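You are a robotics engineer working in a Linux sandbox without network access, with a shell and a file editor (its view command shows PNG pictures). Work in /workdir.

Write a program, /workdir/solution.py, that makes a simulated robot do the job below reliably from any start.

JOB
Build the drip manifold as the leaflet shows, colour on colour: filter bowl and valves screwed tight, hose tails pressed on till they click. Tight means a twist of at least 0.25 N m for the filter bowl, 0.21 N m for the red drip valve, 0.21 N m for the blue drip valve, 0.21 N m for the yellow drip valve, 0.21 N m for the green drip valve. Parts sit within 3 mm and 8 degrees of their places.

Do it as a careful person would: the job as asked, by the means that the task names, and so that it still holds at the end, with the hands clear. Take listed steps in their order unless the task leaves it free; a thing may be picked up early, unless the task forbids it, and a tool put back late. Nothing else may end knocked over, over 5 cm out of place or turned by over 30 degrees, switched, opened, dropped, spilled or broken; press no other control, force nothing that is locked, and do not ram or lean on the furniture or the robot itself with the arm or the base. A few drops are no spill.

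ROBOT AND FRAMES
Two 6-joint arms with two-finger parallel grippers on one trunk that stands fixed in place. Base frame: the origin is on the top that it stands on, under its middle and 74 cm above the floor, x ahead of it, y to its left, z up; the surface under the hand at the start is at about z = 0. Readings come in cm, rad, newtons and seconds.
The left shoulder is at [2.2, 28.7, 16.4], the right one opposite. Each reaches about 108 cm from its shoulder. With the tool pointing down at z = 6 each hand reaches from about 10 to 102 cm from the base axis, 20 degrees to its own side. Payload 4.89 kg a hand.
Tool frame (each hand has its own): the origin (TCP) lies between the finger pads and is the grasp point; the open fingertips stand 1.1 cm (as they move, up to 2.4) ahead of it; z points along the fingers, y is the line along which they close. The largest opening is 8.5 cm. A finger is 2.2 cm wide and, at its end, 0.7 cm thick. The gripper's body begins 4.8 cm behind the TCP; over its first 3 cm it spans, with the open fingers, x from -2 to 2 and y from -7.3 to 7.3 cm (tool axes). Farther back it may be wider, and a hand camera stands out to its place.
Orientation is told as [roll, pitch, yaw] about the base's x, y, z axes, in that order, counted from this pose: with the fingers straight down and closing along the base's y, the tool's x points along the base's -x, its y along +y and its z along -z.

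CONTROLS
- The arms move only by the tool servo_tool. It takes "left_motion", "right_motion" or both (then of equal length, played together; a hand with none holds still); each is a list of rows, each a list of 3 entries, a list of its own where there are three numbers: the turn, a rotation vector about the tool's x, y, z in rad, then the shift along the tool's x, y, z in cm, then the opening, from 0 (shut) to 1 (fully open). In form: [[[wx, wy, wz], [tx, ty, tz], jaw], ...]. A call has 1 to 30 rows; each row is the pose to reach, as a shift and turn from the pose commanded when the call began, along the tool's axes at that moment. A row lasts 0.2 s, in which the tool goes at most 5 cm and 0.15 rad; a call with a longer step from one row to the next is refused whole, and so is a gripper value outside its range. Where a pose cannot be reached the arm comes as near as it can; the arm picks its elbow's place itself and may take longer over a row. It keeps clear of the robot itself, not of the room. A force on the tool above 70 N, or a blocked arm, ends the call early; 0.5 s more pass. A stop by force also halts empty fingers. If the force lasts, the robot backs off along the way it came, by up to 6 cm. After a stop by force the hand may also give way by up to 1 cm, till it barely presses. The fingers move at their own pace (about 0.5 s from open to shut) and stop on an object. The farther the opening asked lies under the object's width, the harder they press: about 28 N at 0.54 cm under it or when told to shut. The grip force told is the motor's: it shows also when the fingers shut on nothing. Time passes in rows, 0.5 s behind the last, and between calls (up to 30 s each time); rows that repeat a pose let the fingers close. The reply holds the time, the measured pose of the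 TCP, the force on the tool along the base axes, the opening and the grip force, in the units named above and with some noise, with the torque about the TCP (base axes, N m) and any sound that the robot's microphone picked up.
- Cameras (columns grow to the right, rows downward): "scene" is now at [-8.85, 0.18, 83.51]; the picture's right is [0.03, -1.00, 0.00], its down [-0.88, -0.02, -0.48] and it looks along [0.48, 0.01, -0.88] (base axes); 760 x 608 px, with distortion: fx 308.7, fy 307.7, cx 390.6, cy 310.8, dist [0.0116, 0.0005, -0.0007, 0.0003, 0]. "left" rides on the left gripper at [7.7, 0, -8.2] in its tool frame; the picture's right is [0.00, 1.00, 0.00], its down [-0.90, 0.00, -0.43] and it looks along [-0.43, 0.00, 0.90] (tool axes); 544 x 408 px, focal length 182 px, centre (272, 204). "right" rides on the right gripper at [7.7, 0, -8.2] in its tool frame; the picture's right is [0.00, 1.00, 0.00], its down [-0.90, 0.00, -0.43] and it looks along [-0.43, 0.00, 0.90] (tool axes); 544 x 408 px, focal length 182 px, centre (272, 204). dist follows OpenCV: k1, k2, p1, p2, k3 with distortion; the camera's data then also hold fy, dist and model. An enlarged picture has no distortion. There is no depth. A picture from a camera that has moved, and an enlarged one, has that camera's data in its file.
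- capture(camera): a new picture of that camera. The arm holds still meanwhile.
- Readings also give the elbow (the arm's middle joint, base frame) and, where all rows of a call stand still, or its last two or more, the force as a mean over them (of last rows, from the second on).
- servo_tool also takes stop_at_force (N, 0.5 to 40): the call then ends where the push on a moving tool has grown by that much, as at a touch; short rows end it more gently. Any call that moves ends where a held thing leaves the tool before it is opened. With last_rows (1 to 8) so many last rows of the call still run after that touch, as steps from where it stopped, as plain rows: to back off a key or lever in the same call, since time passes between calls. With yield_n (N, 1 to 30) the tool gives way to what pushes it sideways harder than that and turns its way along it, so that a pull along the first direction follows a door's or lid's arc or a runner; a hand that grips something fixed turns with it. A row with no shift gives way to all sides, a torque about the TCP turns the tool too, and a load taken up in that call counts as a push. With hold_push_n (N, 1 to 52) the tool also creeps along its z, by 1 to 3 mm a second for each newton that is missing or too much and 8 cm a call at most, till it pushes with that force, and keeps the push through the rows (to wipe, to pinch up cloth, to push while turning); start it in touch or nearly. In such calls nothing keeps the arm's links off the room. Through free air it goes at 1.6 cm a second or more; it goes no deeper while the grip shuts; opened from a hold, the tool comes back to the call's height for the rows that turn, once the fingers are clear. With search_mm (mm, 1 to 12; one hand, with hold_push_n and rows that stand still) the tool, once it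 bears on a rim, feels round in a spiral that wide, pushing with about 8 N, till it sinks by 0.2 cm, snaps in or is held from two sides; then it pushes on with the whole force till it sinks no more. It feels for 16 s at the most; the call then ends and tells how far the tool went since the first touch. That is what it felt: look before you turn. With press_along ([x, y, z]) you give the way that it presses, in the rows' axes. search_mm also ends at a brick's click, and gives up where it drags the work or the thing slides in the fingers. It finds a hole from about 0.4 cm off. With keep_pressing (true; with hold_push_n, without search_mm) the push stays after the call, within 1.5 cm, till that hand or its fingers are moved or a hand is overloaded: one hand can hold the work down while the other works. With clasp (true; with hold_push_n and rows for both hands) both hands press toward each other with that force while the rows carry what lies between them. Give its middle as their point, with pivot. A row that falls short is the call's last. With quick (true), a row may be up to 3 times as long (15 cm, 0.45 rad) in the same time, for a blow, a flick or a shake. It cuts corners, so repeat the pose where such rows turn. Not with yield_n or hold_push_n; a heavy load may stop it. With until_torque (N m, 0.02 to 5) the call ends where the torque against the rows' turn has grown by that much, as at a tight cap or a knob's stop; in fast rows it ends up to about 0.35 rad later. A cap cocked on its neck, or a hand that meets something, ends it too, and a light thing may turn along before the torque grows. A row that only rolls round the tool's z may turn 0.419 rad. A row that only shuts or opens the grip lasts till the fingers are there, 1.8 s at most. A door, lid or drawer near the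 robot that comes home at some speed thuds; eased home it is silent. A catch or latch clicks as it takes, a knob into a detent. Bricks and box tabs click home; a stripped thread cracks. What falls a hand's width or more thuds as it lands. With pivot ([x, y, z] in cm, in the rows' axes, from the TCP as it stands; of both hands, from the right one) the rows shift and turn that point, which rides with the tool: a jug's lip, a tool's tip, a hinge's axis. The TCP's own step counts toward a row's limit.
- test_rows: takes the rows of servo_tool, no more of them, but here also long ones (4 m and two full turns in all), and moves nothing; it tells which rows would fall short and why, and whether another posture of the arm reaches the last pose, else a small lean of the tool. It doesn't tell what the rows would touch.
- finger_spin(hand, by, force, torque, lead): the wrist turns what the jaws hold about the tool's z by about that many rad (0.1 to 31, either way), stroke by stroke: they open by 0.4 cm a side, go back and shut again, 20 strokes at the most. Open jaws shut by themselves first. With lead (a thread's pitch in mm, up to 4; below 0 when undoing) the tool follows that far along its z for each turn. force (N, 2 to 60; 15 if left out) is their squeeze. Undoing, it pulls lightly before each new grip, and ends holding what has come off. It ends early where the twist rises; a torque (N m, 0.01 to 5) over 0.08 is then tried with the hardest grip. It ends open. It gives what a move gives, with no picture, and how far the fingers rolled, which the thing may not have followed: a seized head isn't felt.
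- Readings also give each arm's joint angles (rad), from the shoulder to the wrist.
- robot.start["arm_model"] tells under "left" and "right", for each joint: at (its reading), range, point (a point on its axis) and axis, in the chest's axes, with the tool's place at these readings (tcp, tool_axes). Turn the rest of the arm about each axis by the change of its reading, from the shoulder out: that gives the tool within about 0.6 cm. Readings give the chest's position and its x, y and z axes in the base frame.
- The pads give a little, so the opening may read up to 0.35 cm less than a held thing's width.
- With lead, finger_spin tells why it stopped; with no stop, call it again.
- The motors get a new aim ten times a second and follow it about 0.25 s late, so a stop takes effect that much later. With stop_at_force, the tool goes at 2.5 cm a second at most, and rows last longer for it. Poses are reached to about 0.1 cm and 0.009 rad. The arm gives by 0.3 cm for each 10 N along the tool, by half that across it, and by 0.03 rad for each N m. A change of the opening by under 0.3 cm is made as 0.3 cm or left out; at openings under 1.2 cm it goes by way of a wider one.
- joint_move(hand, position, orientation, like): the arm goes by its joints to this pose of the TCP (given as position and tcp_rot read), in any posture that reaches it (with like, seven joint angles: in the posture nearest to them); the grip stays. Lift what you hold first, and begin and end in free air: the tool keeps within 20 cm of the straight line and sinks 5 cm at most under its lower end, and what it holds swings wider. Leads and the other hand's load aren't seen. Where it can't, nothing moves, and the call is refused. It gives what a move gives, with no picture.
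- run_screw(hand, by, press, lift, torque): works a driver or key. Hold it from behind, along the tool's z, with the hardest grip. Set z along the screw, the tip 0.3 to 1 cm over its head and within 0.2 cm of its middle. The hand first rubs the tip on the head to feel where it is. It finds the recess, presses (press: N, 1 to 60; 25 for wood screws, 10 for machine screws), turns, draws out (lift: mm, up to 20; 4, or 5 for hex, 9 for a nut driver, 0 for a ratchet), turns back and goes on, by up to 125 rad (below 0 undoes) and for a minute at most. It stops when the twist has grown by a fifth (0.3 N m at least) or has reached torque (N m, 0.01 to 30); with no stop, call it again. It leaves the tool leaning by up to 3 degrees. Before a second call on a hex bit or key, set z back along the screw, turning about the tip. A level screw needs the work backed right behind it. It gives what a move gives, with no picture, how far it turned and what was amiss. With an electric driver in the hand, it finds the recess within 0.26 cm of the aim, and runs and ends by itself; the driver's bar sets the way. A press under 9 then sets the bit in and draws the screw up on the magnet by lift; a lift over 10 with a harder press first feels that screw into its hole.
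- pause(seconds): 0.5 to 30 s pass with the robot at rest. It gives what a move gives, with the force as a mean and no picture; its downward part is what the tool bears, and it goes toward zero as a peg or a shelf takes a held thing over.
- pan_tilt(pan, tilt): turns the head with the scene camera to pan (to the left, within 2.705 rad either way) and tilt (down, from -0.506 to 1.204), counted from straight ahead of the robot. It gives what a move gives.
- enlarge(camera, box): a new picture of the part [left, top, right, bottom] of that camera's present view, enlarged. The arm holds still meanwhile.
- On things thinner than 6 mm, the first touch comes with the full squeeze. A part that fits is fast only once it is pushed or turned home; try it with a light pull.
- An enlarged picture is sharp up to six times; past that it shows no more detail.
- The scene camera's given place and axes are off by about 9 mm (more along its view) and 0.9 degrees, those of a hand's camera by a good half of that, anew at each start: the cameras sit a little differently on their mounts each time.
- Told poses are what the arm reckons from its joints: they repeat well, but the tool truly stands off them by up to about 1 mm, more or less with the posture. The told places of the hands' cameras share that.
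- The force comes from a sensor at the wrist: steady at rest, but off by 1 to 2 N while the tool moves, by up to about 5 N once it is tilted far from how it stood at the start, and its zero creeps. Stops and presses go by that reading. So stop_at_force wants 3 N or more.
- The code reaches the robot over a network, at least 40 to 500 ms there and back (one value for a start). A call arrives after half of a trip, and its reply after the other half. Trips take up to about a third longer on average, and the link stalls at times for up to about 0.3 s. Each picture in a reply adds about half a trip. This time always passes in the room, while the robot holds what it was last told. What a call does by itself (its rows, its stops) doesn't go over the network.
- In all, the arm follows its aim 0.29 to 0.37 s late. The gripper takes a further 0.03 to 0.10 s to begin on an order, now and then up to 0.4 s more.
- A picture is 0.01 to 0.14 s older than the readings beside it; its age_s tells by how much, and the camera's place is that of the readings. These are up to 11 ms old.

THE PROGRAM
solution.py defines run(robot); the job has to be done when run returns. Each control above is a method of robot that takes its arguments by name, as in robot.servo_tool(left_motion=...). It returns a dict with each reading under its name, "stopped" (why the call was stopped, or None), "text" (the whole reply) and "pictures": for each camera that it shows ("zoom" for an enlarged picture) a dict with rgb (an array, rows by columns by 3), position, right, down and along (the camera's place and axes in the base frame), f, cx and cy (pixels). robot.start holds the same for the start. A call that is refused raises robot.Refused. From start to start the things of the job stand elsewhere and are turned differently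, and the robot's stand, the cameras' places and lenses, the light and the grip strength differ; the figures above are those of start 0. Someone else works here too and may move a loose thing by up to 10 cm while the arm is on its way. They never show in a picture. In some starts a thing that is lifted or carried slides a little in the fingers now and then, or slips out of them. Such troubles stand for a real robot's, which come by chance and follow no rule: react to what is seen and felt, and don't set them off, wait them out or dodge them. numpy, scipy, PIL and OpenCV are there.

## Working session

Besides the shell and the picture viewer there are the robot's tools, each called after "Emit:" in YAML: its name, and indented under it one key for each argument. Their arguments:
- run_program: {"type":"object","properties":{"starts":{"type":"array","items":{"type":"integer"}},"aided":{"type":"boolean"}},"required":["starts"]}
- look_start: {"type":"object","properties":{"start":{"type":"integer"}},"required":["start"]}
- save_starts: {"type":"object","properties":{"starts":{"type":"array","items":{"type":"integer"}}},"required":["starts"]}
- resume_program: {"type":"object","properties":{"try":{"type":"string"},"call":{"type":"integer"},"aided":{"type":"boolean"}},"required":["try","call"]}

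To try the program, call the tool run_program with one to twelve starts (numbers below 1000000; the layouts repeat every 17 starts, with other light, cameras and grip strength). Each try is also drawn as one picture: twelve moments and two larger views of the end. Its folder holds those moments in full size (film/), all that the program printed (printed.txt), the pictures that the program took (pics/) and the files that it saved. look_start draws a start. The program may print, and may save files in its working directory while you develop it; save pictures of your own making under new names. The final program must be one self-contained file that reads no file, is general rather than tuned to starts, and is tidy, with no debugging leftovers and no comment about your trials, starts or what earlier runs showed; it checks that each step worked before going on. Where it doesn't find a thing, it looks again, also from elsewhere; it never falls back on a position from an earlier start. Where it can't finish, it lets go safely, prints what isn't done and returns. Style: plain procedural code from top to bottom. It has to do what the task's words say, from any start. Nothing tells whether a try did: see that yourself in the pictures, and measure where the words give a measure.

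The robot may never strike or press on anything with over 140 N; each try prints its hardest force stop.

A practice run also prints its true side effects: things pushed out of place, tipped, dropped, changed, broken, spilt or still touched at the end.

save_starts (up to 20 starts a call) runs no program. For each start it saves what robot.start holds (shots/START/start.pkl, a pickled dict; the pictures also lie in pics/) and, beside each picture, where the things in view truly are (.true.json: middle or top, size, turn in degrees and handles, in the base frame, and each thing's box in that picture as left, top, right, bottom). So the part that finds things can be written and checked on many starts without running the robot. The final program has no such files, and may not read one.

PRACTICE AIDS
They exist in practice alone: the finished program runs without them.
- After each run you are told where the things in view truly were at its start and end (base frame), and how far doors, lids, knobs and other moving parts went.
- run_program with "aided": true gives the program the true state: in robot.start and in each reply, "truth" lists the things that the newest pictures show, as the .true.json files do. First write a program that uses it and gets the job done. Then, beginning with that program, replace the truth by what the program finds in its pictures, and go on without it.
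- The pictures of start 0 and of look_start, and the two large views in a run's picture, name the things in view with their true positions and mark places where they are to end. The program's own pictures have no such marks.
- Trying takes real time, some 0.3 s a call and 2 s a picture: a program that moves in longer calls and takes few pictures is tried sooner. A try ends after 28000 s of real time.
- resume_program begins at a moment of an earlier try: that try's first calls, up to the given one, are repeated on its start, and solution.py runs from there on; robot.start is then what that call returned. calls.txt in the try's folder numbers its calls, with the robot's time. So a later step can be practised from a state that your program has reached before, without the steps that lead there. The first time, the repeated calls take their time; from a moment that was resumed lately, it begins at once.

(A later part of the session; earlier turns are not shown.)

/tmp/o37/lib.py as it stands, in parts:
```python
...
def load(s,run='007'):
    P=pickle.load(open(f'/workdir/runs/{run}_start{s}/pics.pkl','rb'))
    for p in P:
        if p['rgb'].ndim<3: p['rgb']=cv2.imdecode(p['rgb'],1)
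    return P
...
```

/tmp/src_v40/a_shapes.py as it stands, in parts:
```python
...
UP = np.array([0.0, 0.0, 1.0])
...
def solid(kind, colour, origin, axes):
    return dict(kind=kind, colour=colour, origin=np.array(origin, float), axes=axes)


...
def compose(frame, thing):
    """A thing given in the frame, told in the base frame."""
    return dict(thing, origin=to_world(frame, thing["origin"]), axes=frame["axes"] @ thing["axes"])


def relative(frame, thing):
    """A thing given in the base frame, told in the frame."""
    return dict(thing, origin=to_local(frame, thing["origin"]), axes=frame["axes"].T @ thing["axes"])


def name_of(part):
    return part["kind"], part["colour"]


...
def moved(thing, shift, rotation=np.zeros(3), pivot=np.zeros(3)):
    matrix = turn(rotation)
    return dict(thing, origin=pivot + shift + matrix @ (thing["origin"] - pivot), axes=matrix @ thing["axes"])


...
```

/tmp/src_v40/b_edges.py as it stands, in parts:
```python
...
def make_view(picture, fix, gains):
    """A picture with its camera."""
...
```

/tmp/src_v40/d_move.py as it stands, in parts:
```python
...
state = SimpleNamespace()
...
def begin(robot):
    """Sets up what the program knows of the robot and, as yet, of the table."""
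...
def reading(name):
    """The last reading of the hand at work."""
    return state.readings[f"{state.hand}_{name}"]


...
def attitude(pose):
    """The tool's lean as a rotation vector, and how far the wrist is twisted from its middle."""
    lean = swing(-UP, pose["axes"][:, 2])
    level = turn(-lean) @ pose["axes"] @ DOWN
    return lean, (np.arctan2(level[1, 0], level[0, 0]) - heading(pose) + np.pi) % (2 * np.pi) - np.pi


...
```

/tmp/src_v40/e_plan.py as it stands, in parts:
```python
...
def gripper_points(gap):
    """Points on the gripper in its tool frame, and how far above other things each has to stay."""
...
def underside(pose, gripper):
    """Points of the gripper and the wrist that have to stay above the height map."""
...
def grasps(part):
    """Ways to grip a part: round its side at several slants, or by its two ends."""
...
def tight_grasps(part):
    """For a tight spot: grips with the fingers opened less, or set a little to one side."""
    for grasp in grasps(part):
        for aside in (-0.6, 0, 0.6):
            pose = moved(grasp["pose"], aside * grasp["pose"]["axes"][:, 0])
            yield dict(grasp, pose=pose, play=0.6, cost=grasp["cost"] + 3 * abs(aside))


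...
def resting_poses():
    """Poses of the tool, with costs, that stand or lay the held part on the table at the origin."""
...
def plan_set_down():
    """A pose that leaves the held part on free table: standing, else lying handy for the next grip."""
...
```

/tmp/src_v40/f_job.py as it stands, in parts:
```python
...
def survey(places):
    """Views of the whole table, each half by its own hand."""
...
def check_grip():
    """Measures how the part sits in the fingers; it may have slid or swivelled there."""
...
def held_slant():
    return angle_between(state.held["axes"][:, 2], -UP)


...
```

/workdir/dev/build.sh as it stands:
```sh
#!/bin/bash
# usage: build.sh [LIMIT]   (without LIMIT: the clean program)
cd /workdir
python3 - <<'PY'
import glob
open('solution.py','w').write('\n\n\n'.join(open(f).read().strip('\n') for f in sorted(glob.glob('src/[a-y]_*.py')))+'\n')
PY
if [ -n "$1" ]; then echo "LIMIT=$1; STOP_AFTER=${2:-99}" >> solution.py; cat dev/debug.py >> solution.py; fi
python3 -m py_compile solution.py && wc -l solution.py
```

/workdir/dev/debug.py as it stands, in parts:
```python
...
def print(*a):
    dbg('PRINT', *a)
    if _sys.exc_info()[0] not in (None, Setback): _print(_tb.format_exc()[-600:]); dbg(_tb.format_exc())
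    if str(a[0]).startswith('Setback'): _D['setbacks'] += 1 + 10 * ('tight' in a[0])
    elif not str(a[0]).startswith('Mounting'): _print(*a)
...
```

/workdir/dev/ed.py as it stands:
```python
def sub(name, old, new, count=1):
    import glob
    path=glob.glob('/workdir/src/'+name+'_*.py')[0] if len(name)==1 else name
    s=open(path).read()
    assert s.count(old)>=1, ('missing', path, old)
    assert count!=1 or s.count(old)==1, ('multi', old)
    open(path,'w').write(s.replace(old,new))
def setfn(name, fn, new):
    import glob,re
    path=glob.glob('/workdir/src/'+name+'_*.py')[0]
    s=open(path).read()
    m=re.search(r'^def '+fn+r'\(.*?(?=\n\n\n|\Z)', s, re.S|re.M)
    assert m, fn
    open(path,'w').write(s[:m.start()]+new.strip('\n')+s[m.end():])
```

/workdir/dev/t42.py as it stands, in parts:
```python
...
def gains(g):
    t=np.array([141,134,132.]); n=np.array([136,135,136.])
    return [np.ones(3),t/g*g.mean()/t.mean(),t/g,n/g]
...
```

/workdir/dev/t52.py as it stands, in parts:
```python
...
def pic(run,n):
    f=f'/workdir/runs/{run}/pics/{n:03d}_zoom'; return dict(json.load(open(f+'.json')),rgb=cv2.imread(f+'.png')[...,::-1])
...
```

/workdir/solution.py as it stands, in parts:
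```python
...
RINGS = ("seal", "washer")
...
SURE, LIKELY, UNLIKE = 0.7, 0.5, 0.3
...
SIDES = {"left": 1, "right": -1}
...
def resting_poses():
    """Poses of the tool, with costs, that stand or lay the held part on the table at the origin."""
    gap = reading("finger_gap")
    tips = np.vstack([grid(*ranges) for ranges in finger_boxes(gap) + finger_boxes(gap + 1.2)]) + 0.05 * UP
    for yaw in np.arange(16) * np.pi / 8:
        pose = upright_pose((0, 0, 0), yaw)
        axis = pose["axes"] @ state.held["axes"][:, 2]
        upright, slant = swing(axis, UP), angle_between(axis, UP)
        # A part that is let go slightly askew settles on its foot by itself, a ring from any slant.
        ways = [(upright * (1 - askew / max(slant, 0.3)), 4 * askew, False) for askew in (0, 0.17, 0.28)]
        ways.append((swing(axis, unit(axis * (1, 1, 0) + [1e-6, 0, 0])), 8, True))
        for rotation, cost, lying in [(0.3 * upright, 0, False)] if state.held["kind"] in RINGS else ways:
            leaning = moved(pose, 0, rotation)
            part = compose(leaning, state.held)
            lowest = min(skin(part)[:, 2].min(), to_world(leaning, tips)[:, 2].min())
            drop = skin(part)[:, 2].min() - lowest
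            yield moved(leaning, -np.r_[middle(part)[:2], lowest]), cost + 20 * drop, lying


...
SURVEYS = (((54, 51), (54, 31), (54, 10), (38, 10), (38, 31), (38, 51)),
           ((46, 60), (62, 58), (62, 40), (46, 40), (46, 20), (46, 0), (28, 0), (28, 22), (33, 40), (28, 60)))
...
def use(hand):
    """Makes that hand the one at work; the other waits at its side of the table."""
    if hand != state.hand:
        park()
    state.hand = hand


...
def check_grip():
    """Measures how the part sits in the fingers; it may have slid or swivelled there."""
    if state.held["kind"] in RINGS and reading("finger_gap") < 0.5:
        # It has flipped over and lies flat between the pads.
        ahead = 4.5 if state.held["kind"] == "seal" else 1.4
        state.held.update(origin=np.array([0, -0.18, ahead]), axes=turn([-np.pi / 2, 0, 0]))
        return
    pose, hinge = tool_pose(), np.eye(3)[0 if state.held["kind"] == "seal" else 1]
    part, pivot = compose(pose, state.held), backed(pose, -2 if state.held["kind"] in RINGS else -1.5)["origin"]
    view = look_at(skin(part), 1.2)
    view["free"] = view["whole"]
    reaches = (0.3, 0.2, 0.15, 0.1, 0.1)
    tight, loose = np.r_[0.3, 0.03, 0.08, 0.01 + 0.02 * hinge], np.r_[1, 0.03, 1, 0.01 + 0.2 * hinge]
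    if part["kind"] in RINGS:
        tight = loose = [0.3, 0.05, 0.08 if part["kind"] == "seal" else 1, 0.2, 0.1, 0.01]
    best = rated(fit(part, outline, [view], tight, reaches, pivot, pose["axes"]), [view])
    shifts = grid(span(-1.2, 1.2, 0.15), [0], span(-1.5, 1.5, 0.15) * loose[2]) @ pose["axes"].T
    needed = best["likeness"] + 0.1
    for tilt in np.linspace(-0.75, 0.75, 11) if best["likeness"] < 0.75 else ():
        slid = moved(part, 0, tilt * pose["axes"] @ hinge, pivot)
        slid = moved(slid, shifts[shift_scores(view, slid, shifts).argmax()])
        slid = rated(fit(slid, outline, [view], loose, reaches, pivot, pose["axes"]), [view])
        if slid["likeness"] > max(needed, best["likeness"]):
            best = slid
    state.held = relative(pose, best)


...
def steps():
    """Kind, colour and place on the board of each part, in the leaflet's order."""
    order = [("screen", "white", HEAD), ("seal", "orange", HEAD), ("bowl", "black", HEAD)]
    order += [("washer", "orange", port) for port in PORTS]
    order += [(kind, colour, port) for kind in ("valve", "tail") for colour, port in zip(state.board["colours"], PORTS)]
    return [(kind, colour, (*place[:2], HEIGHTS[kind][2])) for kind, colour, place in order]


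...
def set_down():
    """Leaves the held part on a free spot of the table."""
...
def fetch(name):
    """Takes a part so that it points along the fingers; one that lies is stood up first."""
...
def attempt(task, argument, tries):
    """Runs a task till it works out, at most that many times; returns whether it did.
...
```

View /tmp/bare.png

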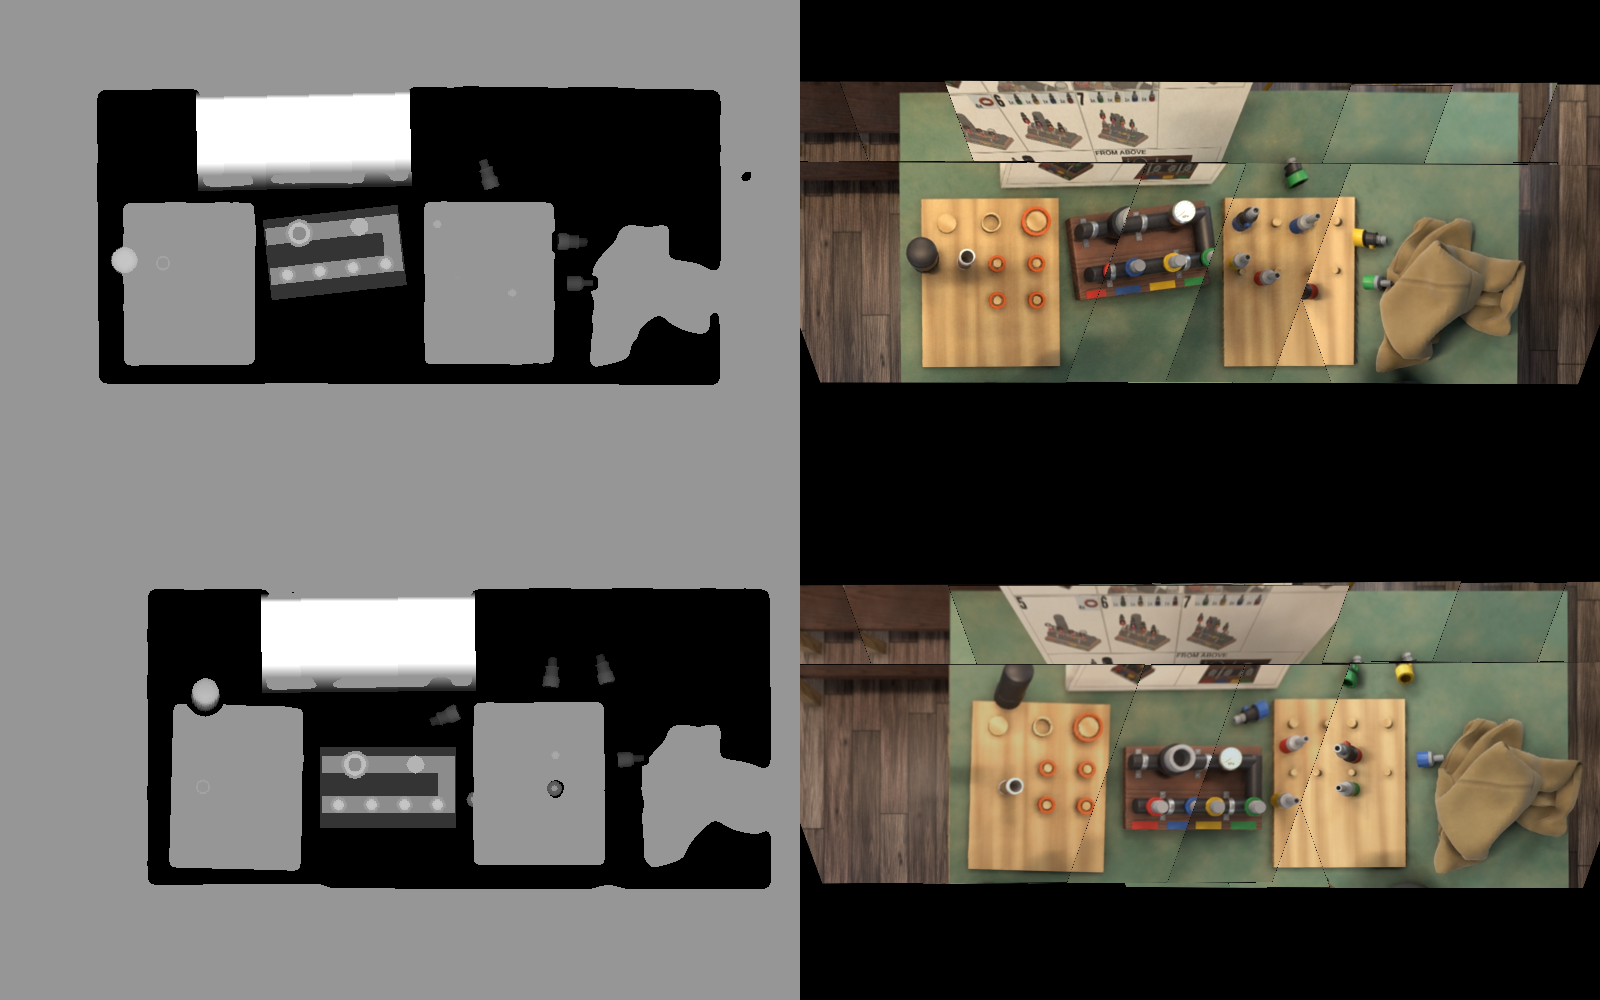

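```bash
cd /workdir/dev; cat > t57.py <<'E'
from t52 import *
from multiprocessing import Pool
start=pickle.load(open('/workdir/shots/0/start.pkl','rb'))
def tool_of(p):
    c=state.cameras['right']; A=np.array([p['right'],p['down'],p['along']]).T@c['axes'].T
    A=Rotation.from_matrix(A).as_matrix(); return dict(origin=np.array(p['position'])-A@c['eye'],axes=A)
def work(k):
    s,col=k; r=f'043_start{s}'; d='/workdir/runs/'+r; out=[]
    ns=sorted(int(os.path.basename(f).split('_')[0]) for f in glob.glob(d+'/pics/*_zoom.png')); begin(SimpleNamespace(start=start))
    vars(state).update(pickle.load(open(d+'/survey.pkl','rb'))); state.hand='right'; lib.reachable=lambda p:True
    part=[p for p in state.loose if name_of(p)==('valve',col)][0]; P=pic(r,ns[-1]); T=tool_of(P); lib.tool_pose=lambda:T
    G=moved(T,-3*UP); g=min(tight_grasps(part),key=lambda g:np.linalg.norm(g['pose']['origin']-G['origin'])+5*np.linalg.norm(g['pose']['axes']-G['axes']))
    out.append(str({a:b for a,b in g.items() if a!='pose'}))
    state.loose=[p for p in state.loose if p is not part]; state.held=relative(G,solid('valve',col,part['origin'],part['axes'])); state.readings['right_finger_gap']=g['width']-0.1
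    lib.look_at=lambda *a:(lambda v:dict(v,whole=v['free']))(make_view(P,state.fixes['right'],state.gains['right']))
    for i in range(2):
        out.append(f"held {state.held['origin'].round(2)} {state.held['axes'][:,2].round(3)} slant {held_slant():.2f}")
        gr=gripper_points(reading('finger_gap')+1.2)
        for pose,cost,lying in list(resting_poses())[:4]:
            ag=[x['pose'] for x in grasps(compose(pose,state.held)) if x['slant'] in (1.1,-0.77)]; ag=[o for o in ag if abs(o['axes'][2,1])<.1 and o['axes'][2,2]<.1]
            out.append(f"  {lying} cost {cost:.1f} lean {np.linalg.norm(attitude(pose)[0]):.2f} under {underside(pose,gr)[:len(gr[0]),2].min():.3f} again {len(ag)} {[round(float(np.linalg.norm(attitude(o)[0])),2) for o in ag[:6]]}")
        try: p=plan_set_down(); out.append(f"  OK {p['origin'].round(1)} lean {np.linalg.norm(attitude(p)[0]):.2f}")
        except Setback as e: out.append('  '+str(e))
        check_grip()
    print(s,'\n'.join(out)); return cv2.resize(np.ascontiguousarray(P['rgb'][...,::-1]),(544,408))
if __name__=='__main__':
    with Pool(2) as p: cv2.imwrite('/tmp/held.png',np.hstack(p.map(work,[(413,'yellow'),(506,'blue')])))
E
time timeout 60 python t57.py
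```

```text
506 {'width': 3.2, 'depth': 0.6, 'slant': -1.69, 'cost': 6.0, 'play': 0.6}
held [1.56 0.01 1.41] [-0.992 -0.007  0.123] slant 1.69
  False cost 30.2 lean 1.69 under -11.351 again 96 [1.1, 1.1, 0.77, 0.77, 1.1, 1.1]
  False cost 3.0 lean 1.52 under -10.474 again 40 [1.27, 1.27, 0.6, 0.6, 1.26, 1.26]
  False cost 1.1 lean 1.41 under -9.336 again 24 [1.38, 1.38, 0.49, 0.49, 1.37, 1.37]
  True cost 8.0 lean 0.12 under 0.871 again 4 [0.8, 0.8, 0.47, 0.47]
  OK [ 66.4 -27.6   3.2] lean 0.12
held [1.41 0.02 0.44] [-0.639 -0.009  0.769] slant 2.45
  False cost 122.6 lean 2.45 under -13.227 again 96 [1.1, 1.1, 0.77, 0.77, 1.1, 1.1]
  False cost 102.7 lean 2.28 under -12.052 again 40 [1.27, 1.27, 0.6, 0.6, 1.26, 1.26]
  False cost 88.3 lean 2.17 under -12.177 again 24 [1.38, 1.38, 0.49, 0.49, 1.37, 1.37]
  True cost 8.0 lean 0.88 under -2.398 again 4 [0.8, 0.8, 0.47, 0.47]
  there is no room to set it down
413 {'width': 3.2, 'depth': 1.0, 'slant': -1.69, 'cost': 5.6, 'play': 0.6}
held [ 1.8  -0.1   1.05] [-0.988  0.013  0.153] slant 1.72
  False cost 30.2 lean 1.72 under -11.445 again 96 [1.1, 1.1, 0.77, 0.77, 1.1, 1.1]
  False cost 0.7 lean 1.55 under -10.659 again 40 [1.27, 1.27, 0.6, 0.6, 1.26, 1.26]
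  False cost 1.1 lean 1.44 under -9.473 again 24 [1.38, 1.38, 0.49, 0.49, 1.37, 1.37]
  True cost 8.0 lean 0.15 under 0.560 again 4 [0.8, 0.8, 0.47, 0.47]
  OK [ 48.8 -39.4   2.9] lean 0.15
held [ 0.94 -0.09  0.99] [-0.805  0.012  0.593] slant 2.21
  False cost 113.0 lean 2.21 under -12.144 again 96 [1.1, 1.1, 0.77, 0.77, 1.1, 1.1]
  False cost 88.1 lean 2.04 under -12.159 again 40 [1.27, 1.27, 0.6, 0.6, 1.26, 1.26]
  False cost 70.6 lean 1.93 under -12.013 again 24 [1.38, 1.38, 0.49, 0.49, 1.37, 1.37]
  True cost 8.0 lean 0.64 under 0.504 again 4 [0.8, 0.8, 0.47, 0.47]
  OK [ 56.  -38.7   2.9] lean 0.64
real	0m2.395s
user	0m3.968s
sys	0m0.095s
```

View /tmp/held.png

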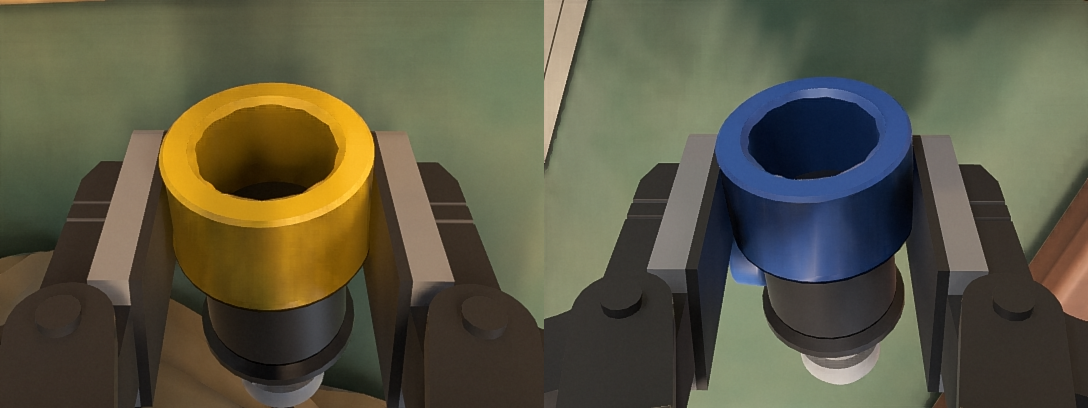

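```bash
cd /workdir/dev; sed -e 's/for i in range(2):/_r=lib.rated; L=[]\n    def rr(p,v):\n        q=_r(p,v); L.append((round(angle_between(relative(T,q)["axes"][:,2],-UP),2),round(q["likeness"],2),{a:(b if a=="edge" else b[0]) for a,b in parts(v[0],q).items()})); return q\n    lib.rated=rr; check_grip(); print(s,*L,sep="\\n")\n    for i in range(0):/' t57.py > t58.py; timeout 60 python t58.py; grep -n '"valve"' ../src/a_shapes.py | head; sed -n '/^PROFILES\|^SHAPES/,/^}/p' ../src/a_shapes.py | head -30
```

```text
413
(1.73, 0.29, {'edge': 0.47, 'yellow': 0.98, 'grey': 0.54, 'black': 0.78})
(1.02, 0.15, {'edge': 0.33, 'yellow': 0.98, 'grey': 0.46, 'black': 0.4})
(1.14, 0.32, {'edge': 0.34, 'yellow': 0.96, 'grey': 0.73, 'black': 0.41})
(1.28, 0.27, {'edge': 0.3, 'yellow': 0.99, 'grey': 0.7, 'black': 0.56})
(1.44, 0.23, {'edge': 0.34, 'yellow': 0.97, 'grey': 0.58, 'black': 0.61})
(1.58, 0.31, {'edge': 0.45, 'yellow': 0.99, 'grey': 0.58, 'black': 0.77})
(1.73, 0.27, {'edge': 0.51, 'yellow': 0.99, 'grey': 0.49, 'black': 0.74})
(1.88, 0.32, {'edge': 0.5, 'yellow': 0.99, 'grey': 0.55, 'black': 0.81})
(1.97, 0.5, {'edge': 0.5, 'yellow': 0.99, 'black': 0.78})
(2.21, 0.53, {'edge': 0.53, 'yellow': 0.99, 'black': 0.7})
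(2.28, 0.48, {'edge': 0.48, 'yellow': 0.99})
(2.46, 0.38, {'edge': 0.38, 'yellow': 0.99})
413 {'width': 3.2, 'depth': 1.0, 'slant': -1.69, 'cost': 5.6, 'play': 0.6}
506
(1.69, 0.33, {'edge': 0.43, 'grey': 0.63, 'blue': 0.96, 'black': 0.78})
(0.91, 0.07, {'edge': 0.27, 'grey': 0.34, 'blue': 0.99, 'black': 0.4})
(1.06, 0.04, {'edge': 0.25, 'grey': 0.31, 'blue': 0.99, 'black': 0.32})
(1.19, 0.04, {'edge': 0.25, 'grey': 0.3, 'blue': 0.98, 'black': 0.55})
(1.43, 0.0, {'edge': 0.4, 'grey': 0.2, 'blue': 0.97, 'black': 0.57})
(1.61, 0.16, {'edge': 0.45, 'grey': 0.39, 'blue': 0.97, 'black': 0.73})
(1.74, 0.38, {'edge': 0.52, 'grey': 0.59, 'blue': 0.97, 'black': 0.81})
(1.82, 0.3, {'edge': 0.55, 'grey': 0.5, 'blue': 0.97, 'black': 0.86})
(1.93, 0.41, {'edge': 0.59, 'grey': 0.59, 'blue': 0.97, 'black': 0.86})
(2.13, 0.5, {'edge': 0.5, 'blue': 0.99, 'black': 0.86})
(2.34, 0.5, {'edge': 0.5, 'blue': 0.9})
(2.45, 0.55, {'edge': 0.55, 'blue': 0.89})
506 {'width': 3.2, 'depth': 0.6, 'slant': -1.69, 'cost': 6.0, 'play': 0.6}
91:    "valve": lathe((1.13, 0, "own"), (1.6, 0, "own"), (1.6, 1.8, "black"), (1.2, 2.22, "black"),
SHAPES = {
    "screen": lathe((1.04, 0, "white"), (1.3, 0, "white"), (1.4, 0.1, "white"), (1.4, 0.65, "white"),
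                    (1.32, 0.65, "mesh"), (1.32, 4.95, "white"), (1.4, 4.95, "white"),
                    (1.4, 5.5, "white"), (1.3, 5.6, "white"), (1.04, 5.6, "")),
    "seal": rubber_ring(2.19, 2.8),
    "bowl": lathe((2.2, 0, "black"), (2.72, 0, "black"), (2.72, 2.18, "black"), (2.57, 2.3, "black"),
                  (2.56, 5.67, "black"), (2.42, 6.32, "black"), (1.5, 6.8, "black"), (0, 6.8, ""),
                  (0, 6.3, ""), (2.2, 5.7, "")),
    "washer": rubber_ring(1.065, 1.63),
    "valve": lathe((1.13, 0, "own"), (1.6, 0, "own"), (1.6, 1.8, "black"), (1.2, 2.22, "black"),
                   (1.19, 3.77, "black"), (1.35, 3.84, "black"), (1.35, 4.01, "black"),
                   (0.8, 4.01, "grey"), (0.8, 5.56, "grey"), (0.65, 5.8, "grey"), (0.44, 5.8, ""),
                   (0.44, 1.6, ""), (1.13, 1.6, "")),
    "tail": lathe((0.85, 0, "own"), (1.44, 0, "own"), (1.44, 2.15, "grey"), (1.29, 2.77, "grey"),
                  (0.57, 3.17, "grey"), (0.57, 5.0, "grey"), (0.39, 5.0, ""), (0.39, 2.2, ""),
                  (0.85, 2.2, "")),
    "port": lathe((0, 5.8, ""), (1.6, 5.8, ""), (1.6, 6.24, "own"), (1.05, 6.24, "grey"),
                  (1.05, 7.53, "grey"), (0.91, 7.88, "grey"), (0, 7.88, "")),
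    "head": lathe((1.43, 5.5, ""), (2.7, 5.5, ""), (2.7, 6.2, ""), (2.1, 6.2, "grey"),
                  (2.1, 7.52, "grey"), (2.05, 7.64, "grey"), (1.55, 7.64, "grey"), (1.43, 7.49, "")),
    "gauge": lathe((0, 7.22, ""), (1.72, 7.22, ""), (1.72, 7.23, "white"), (0, 7.23, "")),
}
```

```bash
cd /workdir; cat > /tmp/e.py <<'E'
import sys; sys.path.insert(0,'dev')
from ed import *
sub('f','''    needed = best["likeness"] + 0.1
''','''    # A part that lies across the fingers may hide much of itself, so only a sure fit shows that it has moved.
    crosswise = part["kind"] not in RINGS and held_slant() > 1.3
    needed = max(best["likeness"] + 0.1, SURE * crosswise)
''')
sub('e','''[1e-6, 0, 0])), 8, True))
''','''[1e-6, 0, 0])), 8, True))
        # As a last resort it is lowered just as it hangs, till it touches the table.
        ways.append((np.zeros(3), 30, False))
''')
E
python /tmp/e.py; dev/build.sh; cp solution.py /tmp/solution_v41.py; (cd dev; timeout 40 python t57.py | grep -E "held|OK|room"); cat >> solution.py <<'E'


_run = run
def run(robot):
    if "truth" not in robot.start:
        return _run(robot)
    begin(robot)
    for hand in SIDES: use(hand)
    attempt(get_bearings, SURVEYS[0], 1)
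    k = 8 if state.board["origin"][1] > 7 else 9
    state.board["mounted"] = steps()[:k]
    _pick = pick
    def told(part):
        _pick(part); print("picked", held_slant().__round__(2), state.held["axes"][:, 2].round(2))
    globals()["pick"] = told
    def go(step):
        if state.held: set_down()
        fetch(step[:2])
    print("RESULT", steps()[k][:2], attempt(go, steps()[k], 2))
    attempt(withdraw, None, 1)
E
python3 -m py_compile solution.py
```

```text
1750 solution.py
held [1.56 0.01 1.41] [-0.992 -0.007  0.123] slant 1.69
  OK [ 66.4 -27.6   3.2] lean 0.12
held [1.53 0.01 1.43] [-0.993 -0.006  0.122] slant 1.69
  OK [ 66.4 -27.6   3.2] lean 0.12
held [ 1.8  -0.1   1.05] [-0.988  0.013  0.153] slant 1.72
  OK [ 48.8 -39.4   2.9] lean 0.15
held [ 1.55 -0.07  1.05] [-0.987  0.008  0.163] slant 1.73
  OK [ 48.9 -37.9   2.9] lean 0.16
```

Emit:
run_program:
  starts: [413,506]
  aided: true

```text
start 413: the program ran to its end; ended at 227 s after 147 calls; force stops 0; side effects: none; picture: runs/044_start413/film.png
truly, at the start (base frame, cm): manifold board middle [39.2, 12.8, 4.0], turned -83.0 degrees; filter seal middle [44.8, 33.5, 1.9], turned -90.0 degrees; filter screen middle [37.2, 47.2, 3.7], turned 79.0 degrees; valve washer middle [36.8, 41.0, 1.9], turned -90.0 degrees; valve washer middle [36.8, 33.5, 1.9], turned -90.0 degrees; valve washer middle [29.8, 41.0, 1.9], turned -90.0 degrees; valve washer middle [29.8, 33.5, 1.9], turned -90.0 degrees; filter bowl middle [37.9, 54.8, 4.3], turned -132.0 degrees; red drip valve middle [31.3, -22.9, 3.8], turned 74.0 degrees; red hose tail middle [34.0, -11.8, 3.4], turned -100.0 degrees; blue drip valve middle [44.7, -7.8, 3.8], turned -90.0 degrees; blue hose tail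 middle [44.1, -18.8, 3.4], turned -90.0 degrees; yellow drip valve middle [41.4, -34.9, 1.4], turned 6.0 degrees; yellow hose tail middle [37.1, -6.8, 3.4], turned -63.0 degrees; green drip valve middle [54.7, -17.8, 1.7], turned 107.0 degrees; green hose tail middle [33.0, -36.5, 1.6], turned -179.0 degrees
truly, at the end (base frame, cm): manifold board middle [39.2, 12.8, 4.0], turned -83.0 degrees; filter seal middle [44.8, 33.5, 1.9], turned -90.0 degrees; filter screen middle [37.2, 47.2, 3.7], turned 79.0 degrees; valve washer middle [36.8, 41.0, 1.9], turned -90.0 degrees; valve washer middle [36.8, 33.5, 1.9], turned -90.0 degrees; valve washer middle [29.8, 41.0, 1.9], turned -90.0 degrees; valve washer middle [29.8, 33.5, 1.9], turned -90.0 degrees; filter bowl middle [37.9, 54.8, 4.3], turned -132.0 degrees; red drip valve middle [31.3, -22.9, 3.8], turned 74.0 degrees; red hose tail middle [34.0, -11.8, 3.4], turned -100.0 degrees; blue drip valve middle [44.7, -7.8, 3.8], turned -90.0 degrees; blue hose tail middle [44.1, -18.8, 3.4], turned -90.0 degrees; yellow drip valve middle [49.9, -39.0, 2.9], turned -114.0 degrees; yellow hose tail middle [37.1, -6.8, 3.4], turned -63.0 degrees; green drip valve middle [54.7, -17.8, 1.7], turned 107.0 degrees; green hose tail middle [33.0, -36.5, 1.6], turned -179.0 degrees
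picked 1.69 [-0.99  0.01  0.12]
picked 1.1 [ 0.89 -0.   -0.46]
picked 0.0 [-0.  0. -1.]
RESULT ('valve', 'yellow') True

start 506: the program ran to its end; ended at 241 s after 143 calls; force stops 0; side effects: none; picture: runs/044_start506/film.png
truly, at the start (base frame, cm): manifold board middle [32.3, 2.0, 4.0], turned -90.0 degrees; filter seal middle [43.9, 23.6, 1.9], turned -91.0 degrees; filter screen middle [32.3, 39.0, 3.7], turned 175.0 degrees; valve washer middle [36.1, 31.3, 1.9], turned -91.0 degrees; valve washer middle [35.9, 23.8, 1.9], turned -91.0 degrees; valve washer middle [29.1, 31.5, 1.9], turned -91.0 degrees; valve washer middle [28.9, 24.0, 1.9], turned -91.0 degrees; filter bowl middle [50.9, 38.6, 4.0], turned 68.0 degrees; red drip valve middle [38.8, -31.5, 3.8], turned 84.0 degrees; red hose tail middle [40.5, -16.8, 3.4], turned 100.0 degrees; blue drip valve middle [46.5, -9.3, 1.4], turned -130.0 degrees; blue hose tail middle [37.9, -46.5, 1.4], turned 4.0 degrees; yellow drip valve middle [55.9, -41.2, 1.4], turned 114.0 degrees; yellow hose tail middle [29.9, -15.2, 3.4], turned -4.0 degrees; green drip valve middle [55.3, -30.9, 1.5], turned -123.0 degrees; green hose tail middle [32.1, -31.2, 3.4], turned -169.0 degrees
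truly, at the end (base frame, cm): manifold board middle [32.3, 2.0, 4.0], turned -90.0 degrees; filter seal middle [43.9, 23.6, 1.9], turned -91.0 degrees; filter screen middle [32.3, 39.0, 3.7], turned 175.0 degrees; valve washer middle [36.1, 31.3, 1.9], turned -91.0 degrees; valve washer middle [35.9, 23.8, 1.9], turned -91.0 degrees; valve washer middle [29.1, 31.5, 1.9], turned -91.0 degrees; valve washer middle [28.9, 24.0, 1.9], turned -91.0 degrees; filter bowl middle [50.9, 38.6, 4.0], turned 68.0 degrees; red drip valve middle [38.8, -31.5, 3.8], turned 84.0 degrees; red hose tail middle [40.5, -16.8, 3.4], turned 100.0 degrees; blue drip valve middle [65.2, -27.1, 2.9], turned 92.0 degrees; blue hose tail middle [37.9, -46.5, 1.4], turned 4.0 degrees; yellow drip valve middle [55.9, -41.2, 1.4], turned 114.0 degrees; yellow hose tail middle [29.9, -15.2, 3.4], turned -4.0 degrees; green drip valve middle [55.3, -30.9, 1.5], turned -123.0 degrees; green hose tail middle [32.1, -31.2, 3.4], turned -169.0 degrees
picked 1.57 [-1. -0.  0.]
picked 1.2 [ 0.93 -0.   -0.36]
picked 0.0 [-0.  0. -1.]
RESULT ('valve', 'blue') True
```

```bash
cd /workdir; cp /tmp/solution_v41.py solution.py; python3 -m py_compile solution.py; diff solution.py /tmp/solution_v40.py
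```

```text
1126,1127d1125
<         # As a last resort it is lowered just as it hangs, till it touches the table.
<         ways.append((np.zeros(3), 30, False))
1365,1367c1363
<     # A part that lies across the fingers may hide much of itself, so only a sure fit shows that it has moved.
<     crosswise = part["kind"] not in RINGS and held_slant() > 1.3
<     needed = max(best["likeness"] + 0.1, SURE * crosswise)
---
>     needed = best["likeness"] + 0.1
```

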